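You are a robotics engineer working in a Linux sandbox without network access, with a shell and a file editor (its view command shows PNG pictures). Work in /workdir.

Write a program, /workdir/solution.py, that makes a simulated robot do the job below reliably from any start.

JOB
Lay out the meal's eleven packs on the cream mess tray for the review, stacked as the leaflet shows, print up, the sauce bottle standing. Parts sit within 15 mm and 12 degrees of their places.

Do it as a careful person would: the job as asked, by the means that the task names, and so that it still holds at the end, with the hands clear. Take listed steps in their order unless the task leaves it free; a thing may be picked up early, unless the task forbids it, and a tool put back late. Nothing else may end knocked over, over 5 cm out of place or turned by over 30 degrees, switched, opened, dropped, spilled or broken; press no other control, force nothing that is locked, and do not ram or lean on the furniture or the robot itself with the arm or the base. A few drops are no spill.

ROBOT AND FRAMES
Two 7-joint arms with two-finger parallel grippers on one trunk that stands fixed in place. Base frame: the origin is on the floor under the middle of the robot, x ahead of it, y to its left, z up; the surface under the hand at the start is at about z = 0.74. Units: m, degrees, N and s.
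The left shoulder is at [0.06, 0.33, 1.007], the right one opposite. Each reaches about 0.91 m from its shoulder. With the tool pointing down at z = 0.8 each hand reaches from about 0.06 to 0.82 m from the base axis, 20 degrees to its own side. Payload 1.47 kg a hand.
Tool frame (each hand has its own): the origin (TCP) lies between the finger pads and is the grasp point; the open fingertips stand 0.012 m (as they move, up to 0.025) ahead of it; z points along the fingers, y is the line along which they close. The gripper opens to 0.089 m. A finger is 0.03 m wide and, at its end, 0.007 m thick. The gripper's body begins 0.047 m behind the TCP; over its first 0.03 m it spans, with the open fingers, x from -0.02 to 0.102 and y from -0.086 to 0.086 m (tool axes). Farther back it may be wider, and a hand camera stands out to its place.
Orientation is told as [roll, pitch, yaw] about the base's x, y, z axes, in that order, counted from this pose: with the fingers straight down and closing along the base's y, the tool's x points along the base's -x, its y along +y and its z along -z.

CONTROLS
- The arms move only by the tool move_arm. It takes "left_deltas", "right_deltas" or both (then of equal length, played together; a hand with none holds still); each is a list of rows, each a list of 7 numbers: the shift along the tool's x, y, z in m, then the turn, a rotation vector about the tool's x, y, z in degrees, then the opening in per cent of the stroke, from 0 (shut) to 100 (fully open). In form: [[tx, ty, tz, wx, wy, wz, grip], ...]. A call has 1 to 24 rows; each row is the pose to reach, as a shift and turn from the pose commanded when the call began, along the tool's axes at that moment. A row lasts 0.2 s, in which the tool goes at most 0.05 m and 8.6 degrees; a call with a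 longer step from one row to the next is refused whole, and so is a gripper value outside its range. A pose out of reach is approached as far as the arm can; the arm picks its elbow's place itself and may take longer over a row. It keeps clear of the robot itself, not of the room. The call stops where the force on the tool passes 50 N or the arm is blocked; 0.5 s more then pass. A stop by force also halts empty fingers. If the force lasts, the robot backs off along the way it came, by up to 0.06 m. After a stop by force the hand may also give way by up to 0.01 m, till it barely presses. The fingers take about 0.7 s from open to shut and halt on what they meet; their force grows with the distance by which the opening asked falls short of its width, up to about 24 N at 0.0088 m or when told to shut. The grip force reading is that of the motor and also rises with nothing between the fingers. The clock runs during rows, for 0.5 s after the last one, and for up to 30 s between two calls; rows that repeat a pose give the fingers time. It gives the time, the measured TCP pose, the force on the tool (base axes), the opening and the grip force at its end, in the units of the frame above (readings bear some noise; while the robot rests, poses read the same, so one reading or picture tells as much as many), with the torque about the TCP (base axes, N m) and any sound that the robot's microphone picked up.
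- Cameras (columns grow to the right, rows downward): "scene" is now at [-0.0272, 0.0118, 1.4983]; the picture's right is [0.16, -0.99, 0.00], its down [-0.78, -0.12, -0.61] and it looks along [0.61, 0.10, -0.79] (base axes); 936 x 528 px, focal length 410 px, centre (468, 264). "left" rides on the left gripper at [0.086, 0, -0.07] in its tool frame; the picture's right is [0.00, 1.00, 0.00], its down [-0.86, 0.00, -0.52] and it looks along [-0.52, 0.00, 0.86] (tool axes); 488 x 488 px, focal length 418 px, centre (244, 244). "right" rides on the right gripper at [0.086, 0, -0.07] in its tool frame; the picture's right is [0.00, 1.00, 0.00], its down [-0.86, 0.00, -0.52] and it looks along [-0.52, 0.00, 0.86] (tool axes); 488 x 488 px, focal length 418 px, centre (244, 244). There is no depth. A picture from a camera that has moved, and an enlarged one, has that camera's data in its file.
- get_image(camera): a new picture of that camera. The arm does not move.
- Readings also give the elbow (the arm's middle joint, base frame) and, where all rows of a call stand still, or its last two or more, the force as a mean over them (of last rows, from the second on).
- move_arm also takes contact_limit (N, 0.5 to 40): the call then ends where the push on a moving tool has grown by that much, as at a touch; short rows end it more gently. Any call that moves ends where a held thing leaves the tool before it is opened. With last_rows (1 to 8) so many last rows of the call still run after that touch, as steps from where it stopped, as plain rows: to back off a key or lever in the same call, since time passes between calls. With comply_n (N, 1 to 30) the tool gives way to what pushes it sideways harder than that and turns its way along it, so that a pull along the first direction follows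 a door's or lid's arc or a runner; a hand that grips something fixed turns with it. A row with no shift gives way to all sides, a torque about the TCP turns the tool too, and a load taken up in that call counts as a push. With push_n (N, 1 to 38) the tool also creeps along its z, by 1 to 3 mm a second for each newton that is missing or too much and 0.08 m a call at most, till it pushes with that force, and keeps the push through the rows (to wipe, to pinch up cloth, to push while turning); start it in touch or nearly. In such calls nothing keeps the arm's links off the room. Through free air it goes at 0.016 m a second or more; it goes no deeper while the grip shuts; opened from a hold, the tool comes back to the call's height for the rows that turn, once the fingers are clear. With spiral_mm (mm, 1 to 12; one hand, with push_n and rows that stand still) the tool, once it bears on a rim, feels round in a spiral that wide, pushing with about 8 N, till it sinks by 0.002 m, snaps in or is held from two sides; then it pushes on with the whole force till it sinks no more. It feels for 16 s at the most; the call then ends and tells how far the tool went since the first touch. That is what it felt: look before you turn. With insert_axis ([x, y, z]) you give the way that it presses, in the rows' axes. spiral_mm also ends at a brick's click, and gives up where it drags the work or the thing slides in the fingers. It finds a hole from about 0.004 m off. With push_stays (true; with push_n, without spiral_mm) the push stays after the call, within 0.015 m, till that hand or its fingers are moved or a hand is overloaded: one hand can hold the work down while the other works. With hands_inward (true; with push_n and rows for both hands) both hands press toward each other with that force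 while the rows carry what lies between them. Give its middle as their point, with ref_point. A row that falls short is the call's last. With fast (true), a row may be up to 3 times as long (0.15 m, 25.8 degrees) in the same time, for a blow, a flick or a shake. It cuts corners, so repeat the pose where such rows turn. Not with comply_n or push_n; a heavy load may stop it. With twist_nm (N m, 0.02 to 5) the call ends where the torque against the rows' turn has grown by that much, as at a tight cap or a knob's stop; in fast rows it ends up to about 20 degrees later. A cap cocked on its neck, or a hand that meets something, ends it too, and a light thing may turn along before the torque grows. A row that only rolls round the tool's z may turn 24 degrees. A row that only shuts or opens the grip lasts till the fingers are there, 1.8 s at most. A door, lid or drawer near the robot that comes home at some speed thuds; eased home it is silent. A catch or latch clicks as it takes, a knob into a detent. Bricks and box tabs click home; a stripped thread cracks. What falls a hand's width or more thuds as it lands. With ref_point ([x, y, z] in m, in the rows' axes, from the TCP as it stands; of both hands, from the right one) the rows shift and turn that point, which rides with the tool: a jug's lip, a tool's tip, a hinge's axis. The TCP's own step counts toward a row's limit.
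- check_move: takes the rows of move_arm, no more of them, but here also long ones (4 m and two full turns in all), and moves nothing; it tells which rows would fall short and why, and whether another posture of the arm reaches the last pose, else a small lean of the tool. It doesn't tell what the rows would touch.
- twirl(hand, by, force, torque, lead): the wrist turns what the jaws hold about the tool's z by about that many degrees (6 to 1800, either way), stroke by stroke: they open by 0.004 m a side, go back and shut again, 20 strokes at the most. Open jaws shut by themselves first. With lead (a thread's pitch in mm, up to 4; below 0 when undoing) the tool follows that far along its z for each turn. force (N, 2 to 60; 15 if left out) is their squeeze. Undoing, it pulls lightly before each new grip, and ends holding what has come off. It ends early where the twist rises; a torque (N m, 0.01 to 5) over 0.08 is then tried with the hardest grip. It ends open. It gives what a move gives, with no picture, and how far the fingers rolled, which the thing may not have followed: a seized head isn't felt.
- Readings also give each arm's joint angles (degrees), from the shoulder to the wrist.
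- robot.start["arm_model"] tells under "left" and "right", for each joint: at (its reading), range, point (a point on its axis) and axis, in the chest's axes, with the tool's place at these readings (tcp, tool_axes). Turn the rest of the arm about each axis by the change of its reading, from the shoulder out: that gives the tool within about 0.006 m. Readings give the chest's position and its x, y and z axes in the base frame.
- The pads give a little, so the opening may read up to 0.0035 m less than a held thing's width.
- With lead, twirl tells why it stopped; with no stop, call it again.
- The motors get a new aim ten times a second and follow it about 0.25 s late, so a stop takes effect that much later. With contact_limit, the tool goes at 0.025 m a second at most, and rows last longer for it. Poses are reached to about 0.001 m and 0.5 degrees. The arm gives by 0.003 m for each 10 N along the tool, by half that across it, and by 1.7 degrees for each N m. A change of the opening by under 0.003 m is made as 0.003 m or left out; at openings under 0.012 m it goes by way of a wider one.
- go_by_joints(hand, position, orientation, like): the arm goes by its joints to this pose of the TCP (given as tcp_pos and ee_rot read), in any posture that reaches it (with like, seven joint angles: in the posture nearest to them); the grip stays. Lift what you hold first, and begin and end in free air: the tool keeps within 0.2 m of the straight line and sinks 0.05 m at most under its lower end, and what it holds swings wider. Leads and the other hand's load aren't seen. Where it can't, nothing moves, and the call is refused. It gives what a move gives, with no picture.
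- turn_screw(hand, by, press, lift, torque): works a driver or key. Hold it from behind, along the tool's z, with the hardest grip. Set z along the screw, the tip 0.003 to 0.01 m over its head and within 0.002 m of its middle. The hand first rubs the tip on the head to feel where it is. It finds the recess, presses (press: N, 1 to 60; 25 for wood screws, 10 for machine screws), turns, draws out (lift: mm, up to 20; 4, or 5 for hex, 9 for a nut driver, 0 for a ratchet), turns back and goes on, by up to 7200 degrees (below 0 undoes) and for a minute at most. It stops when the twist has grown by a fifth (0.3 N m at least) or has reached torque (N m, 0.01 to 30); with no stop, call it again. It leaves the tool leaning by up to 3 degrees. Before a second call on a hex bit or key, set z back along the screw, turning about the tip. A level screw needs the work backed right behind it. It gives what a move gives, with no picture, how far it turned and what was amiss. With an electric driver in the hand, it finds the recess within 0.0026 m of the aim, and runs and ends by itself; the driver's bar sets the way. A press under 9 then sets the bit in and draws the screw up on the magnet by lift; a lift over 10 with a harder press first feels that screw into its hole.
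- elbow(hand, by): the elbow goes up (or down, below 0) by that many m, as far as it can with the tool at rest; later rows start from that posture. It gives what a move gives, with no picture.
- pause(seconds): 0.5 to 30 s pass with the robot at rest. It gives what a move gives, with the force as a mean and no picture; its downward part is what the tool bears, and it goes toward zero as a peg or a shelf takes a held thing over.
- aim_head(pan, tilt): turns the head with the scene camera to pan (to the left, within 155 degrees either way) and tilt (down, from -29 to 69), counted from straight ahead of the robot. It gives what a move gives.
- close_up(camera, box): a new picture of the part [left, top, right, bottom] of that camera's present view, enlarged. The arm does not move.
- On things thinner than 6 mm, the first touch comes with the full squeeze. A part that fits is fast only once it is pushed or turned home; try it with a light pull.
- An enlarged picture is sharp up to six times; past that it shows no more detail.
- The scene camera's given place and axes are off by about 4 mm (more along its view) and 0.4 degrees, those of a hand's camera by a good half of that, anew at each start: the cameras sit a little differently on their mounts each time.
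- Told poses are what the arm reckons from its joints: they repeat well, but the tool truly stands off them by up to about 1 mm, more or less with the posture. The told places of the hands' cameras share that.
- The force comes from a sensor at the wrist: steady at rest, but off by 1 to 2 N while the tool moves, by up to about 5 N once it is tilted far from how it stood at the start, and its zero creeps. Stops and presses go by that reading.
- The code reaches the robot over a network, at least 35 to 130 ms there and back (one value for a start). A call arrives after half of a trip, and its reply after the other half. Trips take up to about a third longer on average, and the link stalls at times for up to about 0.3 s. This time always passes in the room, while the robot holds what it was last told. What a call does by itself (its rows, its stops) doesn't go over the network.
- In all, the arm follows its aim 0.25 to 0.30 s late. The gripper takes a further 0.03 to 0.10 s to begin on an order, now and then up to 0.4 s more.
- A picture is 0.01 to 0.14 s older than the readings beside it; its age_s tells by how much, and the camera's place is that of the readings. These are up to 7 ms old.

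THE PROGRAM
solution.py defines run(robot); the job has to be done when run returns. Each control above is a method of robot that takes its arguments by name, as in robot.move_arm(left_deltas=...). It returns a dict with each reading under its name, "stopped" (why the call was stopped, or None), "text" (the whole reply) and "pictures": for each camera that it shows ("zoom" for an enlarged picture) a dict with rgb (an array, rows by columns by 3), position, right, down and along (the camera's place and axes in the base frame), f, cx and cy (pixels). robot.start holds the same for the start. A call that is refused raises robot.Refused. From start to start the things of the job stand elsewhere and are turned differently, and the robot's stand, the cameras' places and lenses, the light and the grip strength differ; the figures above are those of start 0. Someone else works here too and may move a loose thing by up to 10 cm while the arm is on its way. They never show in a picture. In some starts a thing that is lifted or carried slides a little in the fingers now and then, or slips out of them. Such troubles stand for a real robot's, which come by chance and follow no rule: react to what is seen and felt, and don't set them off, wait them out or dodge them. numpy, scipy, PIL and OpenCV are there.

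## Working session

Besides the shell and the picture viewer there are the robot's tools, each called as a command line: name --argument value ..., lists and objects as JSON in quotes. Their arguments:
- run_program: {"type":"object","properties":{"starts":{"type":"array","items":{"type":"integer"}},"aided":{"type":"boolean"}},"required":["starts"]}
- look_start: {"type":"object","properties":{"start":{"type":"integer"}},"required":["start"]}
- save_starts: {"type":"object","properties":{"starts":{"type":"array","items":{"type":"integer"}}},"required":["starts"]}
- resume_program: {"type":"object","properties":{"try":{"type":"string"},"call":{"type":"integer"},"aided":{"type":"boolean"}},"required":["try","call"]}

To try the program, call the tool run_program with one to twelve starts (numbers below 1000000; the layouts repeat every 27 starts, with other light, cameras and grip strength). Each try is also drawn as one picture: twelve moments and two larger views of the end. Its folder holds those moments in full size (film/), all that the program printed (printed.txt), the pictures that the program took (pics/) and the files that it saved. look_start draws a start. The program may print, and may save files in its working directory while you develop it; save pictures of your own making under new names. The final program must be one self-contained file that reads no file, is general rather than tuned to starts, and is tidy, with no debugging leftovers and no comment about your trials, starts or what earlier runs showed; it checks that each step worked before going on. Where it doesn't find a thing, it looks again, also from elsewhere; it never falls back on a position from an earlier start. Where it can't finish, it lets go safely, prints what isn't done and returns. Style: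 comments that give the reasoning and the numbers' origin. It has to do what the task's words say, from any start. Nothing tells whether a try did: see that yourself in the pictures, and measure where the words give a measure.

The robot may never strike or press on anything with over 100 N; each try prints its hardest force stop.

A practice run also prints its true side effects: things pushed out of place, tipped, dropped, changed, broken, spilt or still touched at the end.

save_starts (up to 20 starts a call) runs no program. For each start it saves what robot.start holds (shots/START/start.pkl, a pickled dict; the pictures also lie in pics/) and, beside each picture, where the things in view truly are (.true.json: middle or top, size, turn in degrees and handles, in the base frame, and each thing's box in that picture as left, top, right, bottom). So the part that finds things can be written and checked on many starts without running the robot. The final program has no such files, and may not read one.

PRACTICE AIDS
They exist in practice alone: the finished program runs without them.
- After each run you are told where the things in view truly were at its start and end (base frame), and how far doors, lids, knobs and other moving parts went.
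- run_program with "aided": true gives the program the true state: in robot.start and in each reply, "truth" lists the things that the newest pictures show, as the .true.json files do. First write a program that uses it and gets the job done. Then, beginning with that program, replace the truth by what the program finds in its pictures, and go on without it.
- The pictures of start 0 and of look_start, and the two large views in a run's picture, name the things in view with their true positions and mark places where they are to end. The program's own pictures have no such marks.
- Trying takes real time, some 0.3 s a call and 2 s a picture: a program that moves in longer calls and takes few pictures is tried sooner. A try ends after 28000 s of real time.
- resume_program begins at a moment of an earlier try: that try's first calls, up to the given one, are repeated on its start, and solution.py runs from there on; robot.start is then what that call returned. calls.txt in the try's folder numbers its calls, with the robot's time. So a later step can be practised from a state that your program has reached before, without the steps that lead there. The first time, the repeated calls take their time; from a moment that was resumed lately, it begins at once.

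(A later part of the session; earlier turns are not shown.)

```bash
cd /workdir; ls; ls dev dev/src; cat dev/src/a_head.py
```

```text
dev
pics
runs
shots
solution.py
start0
dev:
base.py
common.py
exp1.py
exp1lib.py
exp2.py
exp3.py
exp4.py
src
t_ik.py
t_plan.py
truthlib.py
v

dev/src:
a_head.py
b_arm.py
c_world.py
e_plan.py
"""Lay out the eleven packs of menu 9 on the mess tray, as its leaflet shows."""
import itertools
from collections import namedtuple

import cv2
import numpy as np
from scipy.spatial.transform import Rotation

# ---------------------------------------------------------------------------------------------
# The job. Lengths are in m, angles in degrees, poses are 4 x 4 matrices.
# ---------------------------------------------------------------------------------------------

TABLE = 0.74
TRAY_SIZE = (0.380, 0.230)
TRAY_FLOOR, TRAY_RIM = TABLE + 0.003, TABLE + 0.018
# The four wells at the rim's height as (x from, x to, y from, y to). The tray's x runs toward the
# big well, its y toward the bottle's side; all is scaled off the leaflet's view "from above".
WELLS = ((0.035, 0.176, -0.105, 0.105), (-0.072, 0.027, -0.105, 0.105),
         (-0.173, -0.080, -0.104, 0.012), (-0.173, -0.080, 0.020, 0.104))

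# size: along the tray's x and y and upward, as the pack is to lie; place: its middle in the tray's
# frame; on: what carries it. The order is that of the leaflet's steps 2 to 7.
Pack = namedtuple("Pack", "size place on")
PACKS = {
    "cracker": Pack((0.082, 0.172, 0.016), (-0.0224, 0.0), ()),
    "sachet": Pack((0.074, 0.098, 0.008), (-0.1263, -0.046), ()),
    "stew": Pack((0.118, 0.186, 0.021), (0.1057, 0.0), ()),
    "heater": Pack((0.112, 0.180, 0.008), (0.1057, 0.0), ("stew",)),
    "cake": Pack((0.104, 0.084, 0.014), (0.1057, -0.047), ("heater",)),
    "raisins": Pack((0.104, 0.084, 0.014), (0.1057, 0.047), ("heater",)),
    "sundries": Pack((0.096, 0.124, 0.012), (0.1057, 0.0), ("cake", "raisins")),
    "matches": Pack((0.053, 0.036, 0.016), (-0.1263, -0.046), ("sachet",)),
    "mints": Pack((0.070, 0.018, 0.018), (-0.0224, -0.049), ("cracker",)),
    "jam": Pack((0.050, 0.088, 0.016), (-0.0224, 0.0275), ("cracker",)),
    "bottle": Pack((0.023, 0.023, 0.065), (-0.1263, 0.062), ()),
}

# A rack's x runs across its slots, the way that the packs' print faces. Its slots are 47 mm apart;
# each pack is given with its slot's x and its own place along the slot.
Rack = namedtuple("Rack", "size slots")
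RACKS = {
    "small rack": Rack((0.091, 0.190), {"cracker": (-0.0235, 0.0), "sachet": (0.0235, 0.0)}),
    "big rack": Rack((0.185, 0.225), {"stew": (-0.0705, 0.0), "heater": (-0.0235, 0.0),
                                      "sundries": (0.0235, 0.0), "cake": (0.0705, 0.058),
                                      "raisins": (0.0705, -0.058)}),
}
RACK_FLOOR, RACK_TOP = TABLE + 0.010, TABLE + 0.048

STROKE = 0.089
X, Y, Z = np.eye(3)
TOOL_DOWN = np.diag([-1.0, 1.0, -1.0])


class Setback(Exception):
    """A step didn't go as planned; the pack is looked for again and the step planned anew."""


# ---------------------------------------------------------------------------------------------
# Geometry
# ---------------------------------------------------------------------------------------------

def unit(v):
    return v / np.maximum(np.linalg.norm(v, axis=-1, keepdims=True), 1e-12)


def pose(p=(0, 0, 0), R=None):
    T = np.eye(4)
    T[:3, 3] = p
    if R is not None:
        T[:3, :3] = R
    return T


def turn(axis, angle):
    """The pose that turns about an axis through the origin."""
    return pose(R=Rotation.from_rotvec(np.radians(angle) * np.asarray(axis, float)).as_matrix())


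def level(x, y, z, yaw):
    return pose((x, y, z)) @ turn(Z, yaw)


def moved(T, shift):
    return pose(shift) @ T


def inv(T):
    return np.linalg.inv(T)


def carry(T, points):
    return np.asarray(points) @ T[:3, :3].T + T[:3, 3]


def yaw_of(T):
    return np.degrees(np.arctan2(T[1, 0], T[0, 0]))


def wrap(angle, period=360):
    return (angle + period / 2) % period - period / 2


def apart(A, B):
    """Distance and angle between two poses."""
    cos = (np.trace(A[:3, :3].T @ B[:3, :3]) - 1) / 2
    return np.linalg.norm(A[:3, 3] - B[:3, 3]), np.degrees(np.arccos(np.clip(cos, -1, 1)))


def lean_and_twist(T):
    """Split a tool pose into its lean from straight down (a rotation vector) and a turn about z."""
    axis = np.cross(-Z, T[:3, 2])
    lean = unit(axis) * np.arctan2(np.linalg.norm(axis), -T[2, 2])
    return lean, yaw_of(Rotation.from_rotvec(-lean).as_matrix() @ T[:3, :3] @ TOOL_DOWN)


def between(A, B, step=0.02, step_angle=3.5, long_way=False):
    """Tool poses from A (left out) to B. Lean and twist change apart, as the wrist does it."""
    (lean_a, twist_a), (lean_b, twist_b) = lean_and_twist(A), lean_and_twist(B)
    twist = wrap(twist_b - twist_a)
    if long_way:
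        twist -= np.copysign(360, twist)
    angle = abs(twist) + np.degrees(np.linalg.norm(lean_b - lean_a))
    n = int(max(1, np.ceil(apart(A, B)[0] / step - 1e-6), np.ceil(angle / step_angle - 1e-6)))
    s = np.arange(1, n + 1)[:, None] / n
    poses = np.tile(np.eye(4), (n, 1, 1))
    poses[:, :3, 3] = A[:3, 3] + s * (B[:3, 3] - A[:3, 3])
    poses[:, :3, :3] = (Rotation.from_rotvec(lean_a + s * (lean_b - lean_a)) * Rotation.from_rotvec(
        np.radians(twist_a + s * twist) * Z)).as_matrix() @ TOOL_DOWN
    return list(poses)


def through(keys, **steps):
    return [T for A, B in zip(keys, keys[1:]) for T in between(A, B, **steps)]


def corners(size):
    return np.array(list(itertools.product(*[(-s / 2, s / 2) for s in size])))


def distances(points, boxes):
    """Distance of each point from the nearest of the boxes (pose, size); below 0 inside one."""
    nearest = np.full(points.shape[:-1], np.inf)
    for T, size in boxes:
        out = np.abs((points - T[:3, 3]) @ T[:3, :3]) - np.asarray(size) / 2
        nearest = np.minimum(nearest, np.linalg.norm(np.maximum(out, 0), axis=-1)
                             + np.minimum(out.max(-1), 0))
    return nearest
```

```bash
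cd /workdir; cat dev/src/b_arm.py; cat dev/src/c_world.py
```

```text
# ---------------------------------------------------------------------------------------------
# The arms
# ---------------------------------------------------------------------------------------------

FINGER_WIDTH, FINGER_END = 0.032, 0.007
# The hand camera in the tool's frame: x is the picture's right, y its down, z its view.
HAND_CAMERA = pose((0.086, 0, -0.07), np.array([[0, -0.855, -0.518], [1, 0, 0], [0, -0.518, 0.855]]))


def tip_ahead(opening):
    """The fingers swing on links of 55 mm: their tips stand 12 (open) to 25 mm ahead of the TCP."""
    return np.sqrt(0.055 ** 2 - (opening / 2 - 0.009) ** 2) - 0.030


def hand_balls(opening, fingers=True):
    """The hand as balls (x, y, z, radius) in the tool's frame, measured off its outline in the
    scene camera. All but the fingers, which have to come close, are 4 mm larger than life."""
    tip, balls = tip_ahead(opening), []
    for side in (-1, 1):
        if fingers:
            balls += [(x, side * (opening / 2 + 0.0035), tip - z, 0.0035)
                      for x in (-0.013, -0.0045, 0.0045, 0.013) for z in np.arange(0.003, 0.043, 0.0075)]
            balls += [(0, side * (opening / 2 + 0.008), tip - z, 0.006) for z in (0.016, 0.026, 0.036)]
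        root = np.array([0, side * (opening / 2 + 0.014), tip - 0.050, 0.012])
        knuckle = np.array([0, side * (0.046 + 0.38 * opening), -0.043 - 0.3 * opening, 0.013])
        balls += list(np.linspace(root, knuckle, 4))
        balls += [(x, side * y, -0.058, 0.015) for x in (-0.014, 0.014) for y in (0.014, 0.041)]
        balls += [(0, side * 0.024, z, 0.035) for z in (-0.085, -0.108, -0.130)]
    balls += [(0.088, 0, -0.080, 0.027), (0.058, 0, -0.108, 0.016), (-0.043, 0, -0.102, 0.025),
              (0, 0, -0.165, 0.050), (0, 0, -0.205, 0.050), (0, 0, -0.255, 0.058)]
    return np.array(balls)


def load_balls(size, grip):
    """A held pack as balls round its rim; grip is the tool's pose in the pack's frame."""
    radius = min(size) / 2
    grid = [np.linspace(radius - s / 2, s / 2 - radius, int(np.ceil((s - 2 * radius) / 0.015)) + 1)
            for s in size]
    middles = np.array(list(itertools.product(*grid)))
    rim = (np.abs(middles[:, 0]) > grid[0][-1] - 1e-9) | (np.abs(middles[:, 1]) > grid[1][-1] - 1e-9)
    return np.c_[carry(inv(grip), middles[rim]), np.full(rim.sum(), 1.3 * radius)]


def room_round(poses, balls, boxes):
    """The least gap between the balls and the boxes, for each tool pose."""
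    poses = np.asarray(poses)
    middles = balls[:, :3] @ poses[:, :3, :3].transpose(0, 2, 1) + poses[:, None, :3, 3]
    return (distances(middles, boxes) - balls[:, 3]).min(1)


class Arm:
    """One arm: its kinematics, for planning, and its moves."""

    def __init__(self, robot, side):
        self.robot, self.side = robot, side
        self.sign = 1 if side == "left" else -1
        model = robot.start["arm_model"][side]
        chest = pose(robot.start["chest position"], np.array(robot.start["chest axes"]).T)
        self.at, self.limits = np.radians(model["at"]), np.array(model["range"])
        self.points = carry(chest, model["point"])
        self.axes = unit(np.array(model["axis"]) @ chest[:3, :3].T)
        self.tool = chest @ pose(model["tcp"], np.array(model["tool_axes"]).T)
        self.shoulder = self.points[0]
        self.read(robot.start)
        self.aim, self.opening = self.pose, self.width

    def read(self, reply):
        angles = Rotation.from_euler("xyz", reply[self.side + "_ee_rot"], degrees=True)
        self.pose = pose(reply[self.side + "_tcp_pos"], angles.as_matrix() @ TOOL_DOWN)
        self.width = reply[self.side + "_grip_width"]
        self.force = np.array(reply[self.side + "_force"])
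        self.joints = np.array(reply[self.side + "_joint angles"])
        self.elbow = np.array(reply[self.side + "_elbow"])

    def forward(self, q):
        """Tool poses, joint points and joint axes for rows of joint angles (radians)."""
        T = np.tile(np.eye(4), (len(q), 1, 1))
        points, axes = [], []
        for point, axis, angle in zip(self.points, self.axes, (q - self.at).T):
            points.append(T[:, :3, :3] @ point + T[:, :3, 3])
            axes.append(T[:, :3, :3] @ axis)
            K = np.cross(np.eye(3), axis)
            step = np.tile(np.eye(4), (len(q), 1, 1))
            step[:, :3, :3] += np.sin(angle)[:, None, None] * K + (1 - np.cos(angle))[:, None, None] * (K @ K)
            step[:, :3, 3] = point - step[:, :3, :3] @ point
            T = T @ step
        return T @ self.tool, np.stack(points, 1), np.stack(axes, 1)

    def postures(self, poses):
        """Joint angles for each tool pose with the elbow up, the joints' points, and the strain:
        0 well within reach, 1 at the last 9 mm of it or near a joint's stop, more beyond."""
        poses = np.asarray(poses)
        wrist = poses[:, :3, 3] - 0.2 * poses[:, :3, 2] - self.shoulder
        q = np.tile(np.radians([0.0, 5, 0, 105, 0, 65, 0]), (len(poses), 1))
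        q[:, 0] = -self.sign * np.arctan2(wrist[:, 1], wrist[:, 0])
        T, _, axes = self.forward(q)
        off = poses[:, :3, :3] @ T[:, :3, :3].transpose(0, 2, 1)
        q[:, 6] = np.arctan2(off[:, 1, 0] - off[:, 0, 1], off[:, 0, 0] + off[:, 1, 1]) * np.sign(axes[:, 6, 2])
        for _ in range(22):
            T, points, axes = self.forward(q)
            miss = np.c_[poses[:, :3, 3] - T[:, :3, 3], 0.25 * Rotation.from_matrix(
                poses[:, :3, :3] @ T[:, :3, :3].transpose(0, 2, 1)).as_rotvec()]
            J = np.concatenate([np.cross(axes, T[:, None, :3, 3] - points), 0.25 * axes], 2)
            back = J @ np.linalg.inv(J.transpose(0, 2, 1) @ J + 2e-4 * np.eye(6))
            # The spare joint is spent on keeping the two rolls of the arm small.
            ease = -0.3 * (q * (0, 0, 1, 0, 0.5, 0, 0))[..., None]
            step = (ease + back @ (miss[..., None] - J.transpose(0, 2, 1) @ ease))[..., 0]
            q = q + step / np.maximum(1, np.abs(step).max(1, keepdims=True) / 0.5)
            q[:, 3] = np.maximum(q[:, 3], np.radians(26))  # the elbow is straight at 23 degrees
        q = wrap(np.degrees(q))
        stretch = np.linalg.norm(points[:, 5] - self.shoulder, axis=1)  # 0.649 when straight
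        to_stop = np.minimum(q - self.limits[:, 0], self.limits[:, 1] - q).min(1)
        strain = np.max([(stretch - 0.60) / 0.04, (45 - to_stop) / 35, np.zeros(len(q))], 0)
        return q, points, np.where(np.linalg.norm(miss, axis=1) < 0.003, strain, 9.0)

    def survey(self, poses, balls, boxes):
        """Joint angles, strain and the least gap to the boxes, the forearm included, per pose."""
        q, points, strain = self.postures(poses)
        forearm = np.linspace(points[:, 5], points[:, 3], 5, axis=1)
        gap = np.minimum(room_round(poses, balls, boxes), distances(forearm, boxes).min(1) - 0.07)
        return q, strain, gap

    def route(self, start, roll, goal, balls, boxes):
        """Free poses from start to goal, and the last joint's angle there (roll at the start)."""
        (q, _), (strain, _), gaps = self.survey([start, goal], balls, boxes)
        roll_offset = roll - q[6] - wrap(roll - q[6])
        need = min(0.022, gaps.min() - 0.002)
        for pull, height, long_way in itertools.product((0, 0.06, 0.15), (0, 0.90, 0.96, 1.02, 1.08), (False, True)):
            above = [moved(T, Z * max(0, height - T[2, 3]) + pull * unit((self.shoulder - T[:3, 3]) * (1, 1, 0)))
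                     for T in (start, goal)]
            poses = between(start, above[0]) + between(*above, long_way=long_way) + between(above[1], goal)
            q, strains, gap = self.survey(poses, balls, boxes)
            rolls = np.unwrap(q[:, 6], period=360) + roll_offset
            # A start near the last joint's stop is no obstacle if the path leads away from it.
            at_stop = np.logical_and.accumulate((np.abs(rolls) > 160) & (np.abs(rolls) < abs(rolls[0]) + 8))
            if (gap.min() >= need and np.all((strains <= max(1.1, min(strain, 1.3))) | (at_stop & (strains < 9)))
                    and np.all((np.abs(rolls) < 170) | at_stop) and np.abs(np.diff(q[:, :6], axis=0)).max(initial=0) < 30):
                return poses, rolls[-1]
        return None, None

    def play(self, poses, opening=None, **options):
        """Run one row per pose. Gives the reason if the robot stopped the call."""
        self.opening = self.opening if opening is None else opening
        grip = float(np.clip(100 * self.opening / STROKE, 0, 100))
        for first in range(0, len(poses), 24):
            rows = [inv(self.aim) @ T for T in poses[first:first + 24]]
            reply = self.robot.move_arm(**{self.side + "_deltas": [
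                [*map(float, T[:3, 3]), *map(float, Rotation.from_matrix(T[:3, :3]).as_rotvec(degrees=True)), grip]
                for T in rows]}, **options)
            self.read(reply)
            # Rows count from the commanded pose, which after a stop is where the tool got to.
            self.aim = self.aim @ rows[-1]
            distance, angle = apart(self.aim, self.pose)
            if reply["stopped"] or distance > 0.004 or angle > 2:
                self.aim = self.pose
            if reply["stopped"] or distance > 0.015 or angle > 6:
                return reply["stopped"] or "the arm fell short"
        return None

    def go(self, keys, opening=None, step=0.04, **options):
        """Move in straight lines through the key poses; a stop is a setback."""
        stopped = self.play(through([self.aim] + keys, step=step, step_angle=7), opening, **options)
        if stopped:
            raise Setback(stopped)

    def feel(self, goal, force=2.0, step=0.004):
        """Move slowly toward a pose and tell whether the hand met something on the way."""
        return bool(self.play(between(self.aim, goal, step=step), contact_limit=force))

    def set_opening(self, opening):
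        self.play([self.aim] * 2, opening)

    def travel(self, goal, boxes, opening=None, load=None):
        """Go to a pose on a path that keeps the hand and its load clear of the boxes."""
        balls = hand_balls(self.width)
        if opening is not None:
            balls = np.r_[balls, hand_balls(opening)]
        if load is not None:
            balls = np.r_[balls, load]
        poses, _ = self.route(self.aim, self.joints[6], goal, balls, boxes)
        if poses is None:
            raise Setback("no free path")
        stopped = self.play(poses[(len(poses) - 1) % 2::2], opening)
        if stopped:
            raise Setback(stopped)


# ---------------------------------------------------------------------------------------------
# What is known of the table
# ---------------------------------------------------------------------------------------------

LEAFLET_WIDTH, LEAFLET_LENGTH, LEAFLET_LEAN = 0.42, 0.305, 30


def slot_pose(rack, name):
    """A pack as it stands in its rack, in the rack's frame: its x points down, its z is the print."""
    x, y = RACKS[rack].slots[name]
    return pose((x, y, RACK_FLOOR - TABLE + PACKS[name].size[0] / 2)) @ turn(Y, 90)


def tray_walls():
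    """The tray's rim and ribs as boxes in its frame. The walls slope, so they are taken 4 mm wider."""
    big, middle, small, _ = WELLS
    x, y = TRAY_SIZE[0] / 2, TRAY_SIZE[1] / 2
    spans = [(-x, x, -y, big[2]), (-x, x, big[3], y), (-x, small[0], -y, y), (small[1], middle[0], -y, y),
             (middle[1], big[0], -y, y), (big[1], x, -y, y), (small[0], small[1], small[3], WELLS[3][2])]
    height = TRAY_RIM - TABLE
    return [(pose(((a + b) / 2, (c + d) / 2, height / 2)), (b - a + 0.008, d - c + 0.008, height))
            for a, b, c, d in spans]


class World:
    """The pose of each thing. Packs have theirs at their middle, the rest on the table's top."""

    def __init__(self):
        self.at = {}

    def rest_height(self, name):
        """Height of the face that a pack is to lie on."""
        below = PACKS[name].on
        return self.rest_height(below[0]) + PACKS[below[0]].size[2] if below else TRAY_FLOOR

    def goal(self, name):
        pack = PACKS[name]
        return self.at["tray"] @ pose((*pack.place, self.rest_height(name) + pack.size[2] / 2 - TABLE))

    def error(self, name):
        """How far a pack is from its place, and by what angle. The leaflet's drawings carry no
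        print, so a pack may lie either way round, and the bottle at any turn."""
        off = inv(self.goal(name)) @ self.at[name]
        tilt = np.degrees(np.arccos(np.clip(off[2, 2], -1, 1)))
        return np.linalg.norm(off[:3, 3]), tilt if name == "bottle" else max(tilt, abs(wrap(yaw_of(off), 180)))

    def boxes(self, without=(), open_wells=False):
        """All that the hands must keep clear of, as (pose, size)."""
        boxes = [(pose((0.7, 0, TABLE - 0.05)), (1.2, 2.4, 0.1))]
        for name, T in self.at.items():
            if name in without:
                continue
            if name in PACKS:
                boxes.append((T, PACKS[name].size))
            elif name in RACKS:
                boxes.append((T @ pose(Z * (RACK_TOP - TABLE) / 2), (*RACKS[name].size, RACK_TOP - TABLE)))
            elif name == "tray" and open_wells:
                boxes.append((T, (*TRAY_SIZE, 2 * (TRAY_FLOOR - TABLE))))
                boxes += [(T @ part, size) for part, size in tray_walls()]
            elif name == "tray":
                boxes.append((T, (*TRAY_SIZE, 2 * (TRAY_RIM - TABLE))))
            elif name == "leaflet":
                # Its frame is at the middle of its foot, x into the sheet; behind it is the wall.
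                boxes.append((T @ turn(Y, LEAFLET_LEAN) @ pose((0.045, 0, LEAFLET_LENGTH / 2)),
                              (0.10, LEAFLET_WIDTH + 0.01, LEAFLET_LENGTH + 0.01)))
                boxes.append((T @ pose((0.30, 0, 0)), (0.2, 3.0, 2.0)))
        return boxes
```

```bash
cd /workdir; cat dev/src/e_plan.py; cat dev/common.py dev/truthlib.py dev/t_plan.py
```

```text
# ---------------------------------------------------------------------------------------------
# Planning grips and put-downs
# ---------------------------------------------------------------------------------------------

# grip: the tool's pose in the pack's frame; width: the pack's between the fingers; opening: that of
# the fingers on their way in; goal: where the pack is to end.
Plan = namedtuple("Plan", "cost arm grip width opening goal")
Lowering = namedtuple("Lowering", "cost touch opened down out opening")
BITE = 0.003          # the TCP this far inside a pack's edge puts 28 mm of the pads on it
STAND_OFF = 0.085     # from here the hand camera sees the whole of what the fingers go for
OUT_OF_SLOT = 0.055   # the racks' walls are 38 mm high


def backed(T, by):
    return T @ pose((0, 0, -by))


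def edge_grip(name, side, skew):
    """A pinch on the faces of a standing pack, at the middle of its upper edge."""
    R = np.array([np.cross(side * Z, X), side * Z, X]).T
    return pose((BITE - PACKS[name].size[0] / 2, 0, 0)) @ turn(Z, skew) @ pose(R=R)


def lowering(name, goal, grip, boxes):
    """The gentlest free way to lay a pinched pack flat, or None.

    The hand is too thick to hold a pack level just over the tray. So the pack's far edge is set
    down first, at a slope; the fingers part; the lower one, on which the near edge now rests, sinks
    almost to the support and is drawn out. At 45 degrees the pad (friction near 1) then neither
    pushes nor drags the pack. Where a rack stands behind the hand, the finger has to be steeper.
    """
    length, _, thick = PACKS[name].size
    opening = thick + 0.026
    edge = pose((-length / 2, 0, -thick / 2))
    finger = pose((0, 0, (opening - thick) / 2)) @ grip @ pose((0, 0, tip_ahead(thick) - tip_ahead(opening)))
    overlap = length / 2 + carry(grip, Z * tip_ahead(thick))[0]
    support = goal[2, 3] - thick / 2
    balls = hand_balls(opening)

    def sloped(slope, ahead):
        rad = np.radians(slope)
        return goal @ pose((ahead, 0, length / 2 * np.sin(rad) + thick / 2 * (np.cos(rad) - 1))) @ turn(Y, slope)

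    def under(slope, ahead, steep, lap):
        return sloped(slope, ahead) @ edge @ turn(Y, steep - slope) @ inv(edge) @ pose((lap - overlap, 0, 0)) @ finger

    options = [((steep - 45) / 12 + (first - 45) / 20 + spare / 0.008 + (25 - flatter) / 50, first, steep, spare, flatter)
               for first in (45, 55) for steep in (45, 51, 57, 63, 69, 75) if steep >= first
               for spare in (0, 0.008, 0.018) for flatter in (25, 0)]
    for cost, first, steep, spare, flatter in sorted(options):
        # The far edge lands 12 mm short of its place, safely on the support, and slides the rest.
        rad = np.radians(first)
        ahead = length / 2 * (1 - np.cos(rad)) + thick / 2 * np.sin(rad) - 0.012
        lap = min(0.012, overlap)
        lowest = (carry(under(0, 0, steep, lap), balls[:, :3])[:, 2] - balls[:, 3]).min()
        last = np.degrees(np.arcsin(min(0.7, (max(support, TRAY_RIM) + 0.003 + spare - lowest) / length)))
        down = [under(*values) for values in np.linspace((first - 4, ahead, first, overlap), (last, 0, steep, lap), 8)]
        way = goal[:3, :3] @ carry(turn(Y, steep - flatter), -X)
        out = [moved(down[-1], way * by) for by in np.arange(0.005, 0.026, 0.005)]
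        out += [moved(out[-1], Z * by) for by in (0.02, 0.045, 0.07)]
        touch = sloped(first, ahead) @ grip
        if min(room_round(down + out, balls, boxes).min(), room_round([touch], hand_balls(thick), boxes)[0]) > 0.002:
            return Lowering(cost, touch, down[0], down[1:], out, opening)
    return None


def rack_plans(world, arms, name):
    """Ways to take a standing pack and lay it in its place, the best first."""
    thick = PACKS[name].size[2]
    at, boxes = world.at[name], world.boxes(without=(name,))
    opening, plans = thick + 0.022, []
    for side, skew, half in itertools.product((1, -1), (0, 12, -12, 25, -25, 38, -38), (0, 180)):
        grip, goal = edge_grip(name, side, skew), world.goal(name) @ turn(Z, half)
        take = [backed(at @ grip, STAND_OFF), at @ grip, moved(at @ grip, Z * OUT_OF_SLOT)]
        way = lowering(name, goal, grip, boxes)
        if way is None or room_round(take, hand_balls(opening), boxes).min() < 0.002:
            continue
        poses = take + [moved(way.touch, Z * 0.04), way.touch, way.down[-1], way.out[-1]]
        for arm in arms:
            _, strain, gap = arm.survey(poses, hand_balls(thick), boxes)
            if strain.max() <= 1 and gap.min() > 0:
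                plans.append(Plan(way.cost + abs(skew) / 15 + 2 * strain.max() ** 2, arm, grip, thick, opening, goal))
    return sorted(plans, key=lambda plan: plan.cost)


def side_grips(name):
    """Grips on the sides of a pack that lies flat (or of the standing bottle), as (cost, grip,
    width). Far from the shoulder the tool has to lean, which it does about the line of closing."""
    size = PACKS[name].size
    for yaw in range(0, 360, 15 if name == "bottle" else 90):
        width, length = (size[0], size[1]) if yaw % 180 == 90 else (size[1], size[0])
        if width > STROKE - 0.004:
            continue
        for lean in (0, 15, -15, 30, -30, 42, -42, 52, -52):
            rad = np.radians(lean)
            reach = tip_ahead(width) * np.cos(rad) + FINGER_WIDTH / 2 * abs(np.sin(rad))
            # The fingers' lowest corner stays 2.5 mm over the pack's underside; on the bottle it
            # stays 12 mm over it, at its full width below the shoulder.
            height = reach - size[2] / 2 + (0.012 if name == "bottle" else 0.0025)
            short = tip_ahead(width) * np.sin(rad) * (0.6 if name == "bottle" else 1)
            grip = turn(Z, yaw) @ pose((short, 0, height)) @ turn(Y, lean) @ pose(R=TOOL_DOWN)
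            yield (abs(lean) / 25) ** 2 + width / 0.06 + (width > length), grip, width


def way_in(T):
    """The poses by which the hand comes to a grip or leaves it: the last 15 mm are upright."""
    over = moved(T, Z * 0.015)
    return [backed(over, STAND_OFF - 0.015), over, T]


def workable(arm, poses, opening, boxes):
    """The strain of coming to each of the poses with the fingers that far open; 9 if it isn't free."""
    keys = [T for goal in poses for T in way_in(goal)]
    _, strain, gap = arm.survey(keys, hand_balls(opening), boxes)
    return np.where(gap > 0.0005, strain, 9).reshape(-1, 3).max(1)


def side_plans(world, arms, name, at, goals):
    """Ways to take a pack by its sides and set it on one of the goals, the best first."""
    boxes, plans = world.boxes(without=(name,), open_wells=True), []
    for (width,), grips in itertools.groupby(sorted(side_grips(name), key=lambda g: g[2]), key=lambda g: g[2:]):
        grips, opening = list(grips), min(STROKE, width + 0.02)
        for arm in arms:
            taking = workable(arm, [at @ grip for _, grip, _ in grips], opening, boxes)
            pairs = [(cost + 2 * strain ** 2, grip, goal) for (cost, grip, _), strain in zip(grips, taking)
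                     if strain <= 1.15 for goal in goals]
            pairs = sorted(pairs, key=lambda pair: pair[0])[:600]
            if pairs:
                setting = workable(arm, [goal @ grip for _, grip, goal in pairs], min(STROKE, width + 0.012), boxes)
                plans += [Plan(cost + 2 * strain ** 2, arm, grip, width, opening, goal)
                          for (cost, grip, goal), strain in zip(pairs, setting) if strain <= 1]
    return sorted(plans, key=lambda plan: plan.cost)


def turned_goals(name, goal):
    return [goal @ turn(Z, yaw) for yaw in range(0, 360, 30 if name == "bottle" else 180)]


def free_spots(world, name):
    """Places on the bare table, within easy reach, where a pack can wait for a better grip."""
    spots = np.array([(x, y, TABLE + 0.015) for x in np.arange(0.34, 0.61, 0.04) for y in np.arange(-0.30, 0.46, 0.04)])
    room = distances(spots, world.boxes(without=(name,))[1:])
    return spots[room > 0.055 + max(PACKS[name].size[:2]) / 2, :2]


def relay_plans(world, arms, name):
    """Ways to bring a pack to a free spot from which one of the hands can place it well."""
    spots, ways = free_spots(world, name), []
    goal, height = world.goal(name), TABLE + PACKS[name].size[2] / 2
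    for arm in arms:
        nearest = spots[np.argsort(np.linalg.norm(spots - (0.42, 0.12 * arm.sign), axis=1))[:1]]
        for x, y in nearest:
            second = side_plans(world, [arm], name, level(x, y, height, yaw_of(goal)), turned_goals(name, goal))
            first = side_plans(world, arms, name, world.at[name], [level(x, y, height, yaw) for yaw in range(0, 360, 30)])
            if second:
                ways += [plan._replace(cost=plan.cost + second[0].cost + 1) for plan in first[:10]]
    return sorted(ways, key=lambda plan: plan.cost)


import pickle,time,sys,json,glob,os
for f in sorted(glob.glob('/workdir/dev/src/*.py')): exec(compile(open(f).read(),f,'exec'))
exec(open('/workdir/dev/truthlib.py').read())
np.set_printoptions(precision=3,suppress=True,linewidth=170)
class Rb: pass
def layout(s):
    r=Rb(); r.start=pickle.load(open(f'/workdir/shots/{s}/start.pkl','rb'))
    T=[]
    for c in ['scene','left','right']: T+=json.load(open(f'/workdir/shots/{s}/pics/000_{c}.true.json'))['things']
    w=World(); w.at=from_truth(T)
    return r,w
TRUE_NAMES={'mess tray':'tray','stew carton':'stew','heater sleeve':'heater','raisin pouch':'raisins','cake pouch':'cake','sundries pack':'sundries','cracker pouch':'cracker','jam pouch':'jam','mint roll':'mints','orange drink sachet':'sachet','match box':'matches','mini sauce bottle':'bottle','layout leaflet':'leaflet'}
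def true_name(t): return TRUE_NAMES.get(t['name']) or ('big rack' if t['size'][0]>.1 else 'small rack')
def from_truth(things,old=None):
    T={true_name(t):t for t in things}; at=dict(old or {})
    for n,t in T.items():
        x,y,z=t['centre']
        if n=='tray': at[n]=level(x,y,TABLE,t['yaw'])
        elif n=='leaflet': at[n]=level(x,y,TABLE,t['yaw']+90)@pose((-.0965,0,0))
        elif n in RACKS: at[n]=level(x,y,TABLE,t['yaw']+(180 if n=='big rack' else 0))
    for rn,rack in RACKS.items():
        first=list(rack.slots)[0]
        if rn not in at and first in T:
            at[rn]=level(*T[first]['centre'][:2],TABLE,T[first]['yaw']+(180 if rn=='big rack' else 0))@pose((-rack.slots[first][0],0,0))
    for n,t in T.items():
        if n not in PACKS: continue
        rn=[r for r in RACKS if n in RACKS[r].slots]
        if rn and t['tilt']>80 and t['tilt']<100 and rn[0] in at:
            at[n]=pose(t['centre'],(at[rn[0]]@slot_pose(rn[0],n))[:3,:3])
        else: at[n]=level(*t['centre'],t['yaw'])@turn(Y,t['tilt'] if t['tilt']>60 else 0)
    if 'leaflet' not in at: at['leaflet']=level(at['tray'][0,3]*0+.80,at['big rack'][1,3]+.24,TABLE,2)
    return at
exec(open('/workdir/dev/common.py').read())
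for s in (map(int,sys.argv[1:]) if sys.argv[1:] else range(27)):
    r,w=layout(s); arms=[Arm(r,'left'),Arm(r,'right')]; out=[]; t0=time.time()
    for n in PACKS:
        if any(n in k.slots for k in RACKS.values()):
            P=rack_plans(w,arms,n)
            if P:
                p=P[0]; way=lowering(n,p.goal,p.grip,w.boxes(without=(n,)))
                out.append('%s%.1f/%.1f'%(p.arm.side[0],p.cost,way.cost))
            else: out.append('NONE')
        else:
            P=side_plans(w,arms,n,w.at[n],turned_goals(n,w.goal(n)))
            o='%s%.1f'%(P[0].arm.side[0],P[0].cost) if P else 'none'
            if not P or P[0].cost>4:
                Q=relay_plans(w,arms,n); o+='(%.1f)'%Q[0].cost if Q else '(NONE)'
            out.append(o)
        w.at[n]=w.goal(n)
    print(s,' '.join(out),'%.0fs'%(time.time()-t0),flush=True)
```

```bash
cd /workdir; ls runs; ls runs/007_start46 runs/007_start46/pics; cat dev/base.py | head -60; python3 - <<'E'
import json
T=json.load(open('/workdir/shots/19/pics/000_scene.true.json'))
print(T.keys())
for t in T['things']: print(t)
E
```

```text
003_start8
004_start0
005_start0
006_start0
007_start28
007_start29
007_start31
007_start35
007_start39
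007_start46
007_start47
007_start50
008_start0
009_start0
010_start0
011_start0
runs/007_start46:
calls.txt
film
film.png
pics
printed.txt
solution.py
truth.pkl

runs/007_start46/pics:
000_left.json
000_left.png
000_right.json
000_right.png
000_scene.json
000_scene.png
005_scene.json
005_scene.png
006_zoom.json
006_zoom.png
007_zoom.json
007_zoom.png
008_zoom.json
008_zoom.png
009_zoom.json
009_zoom.png
import numpy as np, pickle
from scipy.spatial.transform import Rotation as Rot
from PIL import Image
R0=np.diag([-1.,1,-1])
def rot_of(e): return Rot.from_euler('xyz',e,degrees=True).as_matrix()@R0
def eul_of(R): return Rot.from_matrix(R@R0.T).as_euler('xyz',degrees=True)
def Rx(a): return Rot.from_euler('x',a,degrees=True).as_matrix()
def Ry(a): return Rot.from_euler('y',a,degrees=True).as_matrix()
def Rz(a): return Rot.from_euler('z',a,degrees=True).as_matrix()
CAM=np.array([.086,0,-.07]); CAMDIR=np.array([-.5183,0,.8552])
class B:
    def __init__(s,robot):
        s.r=robot; s.last=robot.start
        s.P={h:np.array(robot.start[h+'_tcp_pos']) for h in('left','right')}
        s.R={h:rot_of(robot.start[h+'_ee_rot']) for h in('left','right')}
        s.g={h:min(100,robot.start[h+'_grip_width']/.0887*100) for h in s.P}
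    def go(s,h,p,R=None,g=None,hold=0,step=.045,**kw):
        p=np.array(p,float); R=s.R[h] if R is None else R; g=s.g[h] if g is None else g
        while True:
            d=s.R[h].T@(p-s.P[h]); w=Rot.from_matrix(s.R[h].T@R).as_rotvec(degrees=True)
            n=int(max(1,np.ceil(np.linalg.norm(d)/step),np.ceil(np.linalg.norm(w)/8)))
            m=min(n,24)
            rows=[list(d*(i+1)/n)+list(w*(i+1)/n)+[g] for i in range(m)]
            rows=(rows+[rows[-1]]*hold)[:24]
            o=s.r.move_arm(**{h+'_deltas':[[float(v) for v in r] for r in rows]},**kw)
            s.P[h]=np.array(o[h+'_tcp_pos']); s.R[h]=rot_of(o[h+'_ee_rot']); s.g[h]=g
            if m==n or o['stopped']: break
        s.last=o
        print(h,o['time'],o[h+'_tcp_pos'],o[h+'_ee_rot'],'err %.4f'%np.linalg.norm(p-s.P[h]),o[h+'_force'],o[h+'_grip_width'],o[h+'_grasp_force'],o['stopped'] or '')
        return o
    def look(s,h,target,R,dist):
        c=np.array(target)-dist*(R@CAMDIR)
        s.go(h,c-R@CAM,R)
    def zoom(s,cam,p,pt,half):
        c=np.array(pt)-p['position']
        u=p['cx']+p['f']*c@p['right']/(c@p['along']); v=p['cy']+p['f']*c@p['down']/(c@p['along'])
        return s.r.close_up(camera=cam,box=[int(u-half),int(v-half),int(u+half),int(v+half)])
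dict_keys(['time_s', 'things'])
{'name': 'mess tray', 'centre': [0.61, -0.139, 0.749], 'size': [0.38, 0.23, 0.018], 'yaw': -177.0, 'tilt': 0, 'foot_top_z': [0.74, 0.758], 'box': [419, 209, 521, 314]}
{'name': 'stew carton', 'centre': [0.678, -0.443, 0.809], 'size': [0.118, 0.186, 0.021], 'yaw': -90.0, 'tilt': 90, 'foot_top_z': [0.75, 0.868], 'box': [544, 185, 574, 247]}
{'name': 'heater sleeve', 'centre': [0.678, -0.396, 0.806], 'size': [0.112, 0.18, 0.008], 'yaw': -90.0, 'tilt': 90, 'foot_top_z': [0.75, 0.862], 'box': [530, 201, 554, 241]}
{'name': 'raisin pouch', 'centre': [0.735, -0.302, 0.802], 'size': [0.104, 0.084, 0.014], 'yaw': -90.0, 'tilt': 90, 'foot_top_z': [0.75, 0.854], 'box': [502, 204, 512, 225]}
{'name': 'cake pouch', 'centre': [0.619, -0.303, 0.802], 'size': [0.104, 0.084, 0.014], 'yaw': -90.0, 'tilt': 90, 'foot_top_z': [0.75, 0.854], 'box': [512, 212, 524, 255]}
{'name': 'sundries pack', 'centre': [0.678, -0.349, 0.798], 'size': [0.096, 0.124, 0.012], 'yaw': -90.0, 'tilt': 90, 'foot_top_z': [0.75, 0.846], 'box': [519, 202, 535, 238]}
{'name': 'cracker pouch', 'centre': [0.742, 0.274, 0.791], 'size': [0.082, 0.172, 0.016], 'yaw': -91.0, 'tilt': 90, 'foot_top_z': [0.75, 0.832], 'box': [317, 239, 328, 265]}
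{'name': 'jam pouch', 'centre': [0.576, 0.294, 0.748], 'size': [0.05, 0.088, 0.016], 'yaw': 84.0, 'tilt': 0, 'foot_top_z': [0.74, 0.756], 'box': [306, 276, 330, 303]}
{'name': 'mint roll', 'centre': [0.513, 0.039, 0.749], 'size': [0.07, 0.018, 0.018], 'yaw': 157.0, 'tilt': 0, 'foot_top_z': [0.74, 0.758], 'box': [404, 280, 417, 303]}
{'name': 'orange drink sachet', 'centre': [0.741, 0.227, 0.787], 'size': [0.074, 0.098, 0.008], 'yaw': -91.0, 'tilt': 90, 'foot_top_z': [0.75, 0.824]}
{'name': 'match box', 'centre': [0.896, 0.339, 0.748], 'size': [0.053, 0.036, 0.016], 'yaw': -156.0, 'tilt': 0, 'foot_top_z': [0.74, 0.756]}
{'name': 'mini sauce bottle', 'centre': [0.728, 0.055, 0.772], 'size': [0.023, 0.023, 0.065], 'yaw': 146.0, 'tilt': 0, 'foot_top_z': [0.74, 0.805], 'box': [394, 224, 403, 243]}
{'name': 'pouch rack', 'centre': [0.678, -0.373, 0.764], 'size': [0.185, 0.225, 0.048], 'yaw': -90.0, 'tilt': 0, 'foot_top_z': [0.74, 0.788], 'box': [498, 202, 571, 261]}
{'name': 'pouch rack', 'centre': [0.742, 0.251, 0.764], 'size': [0.091, 0.19, 0.048], 'yaw': -91.0, 'tilt': 0, 'foot_top_z': [0.74, 0.788], 'box': [318, 223, 353, 271]}
```

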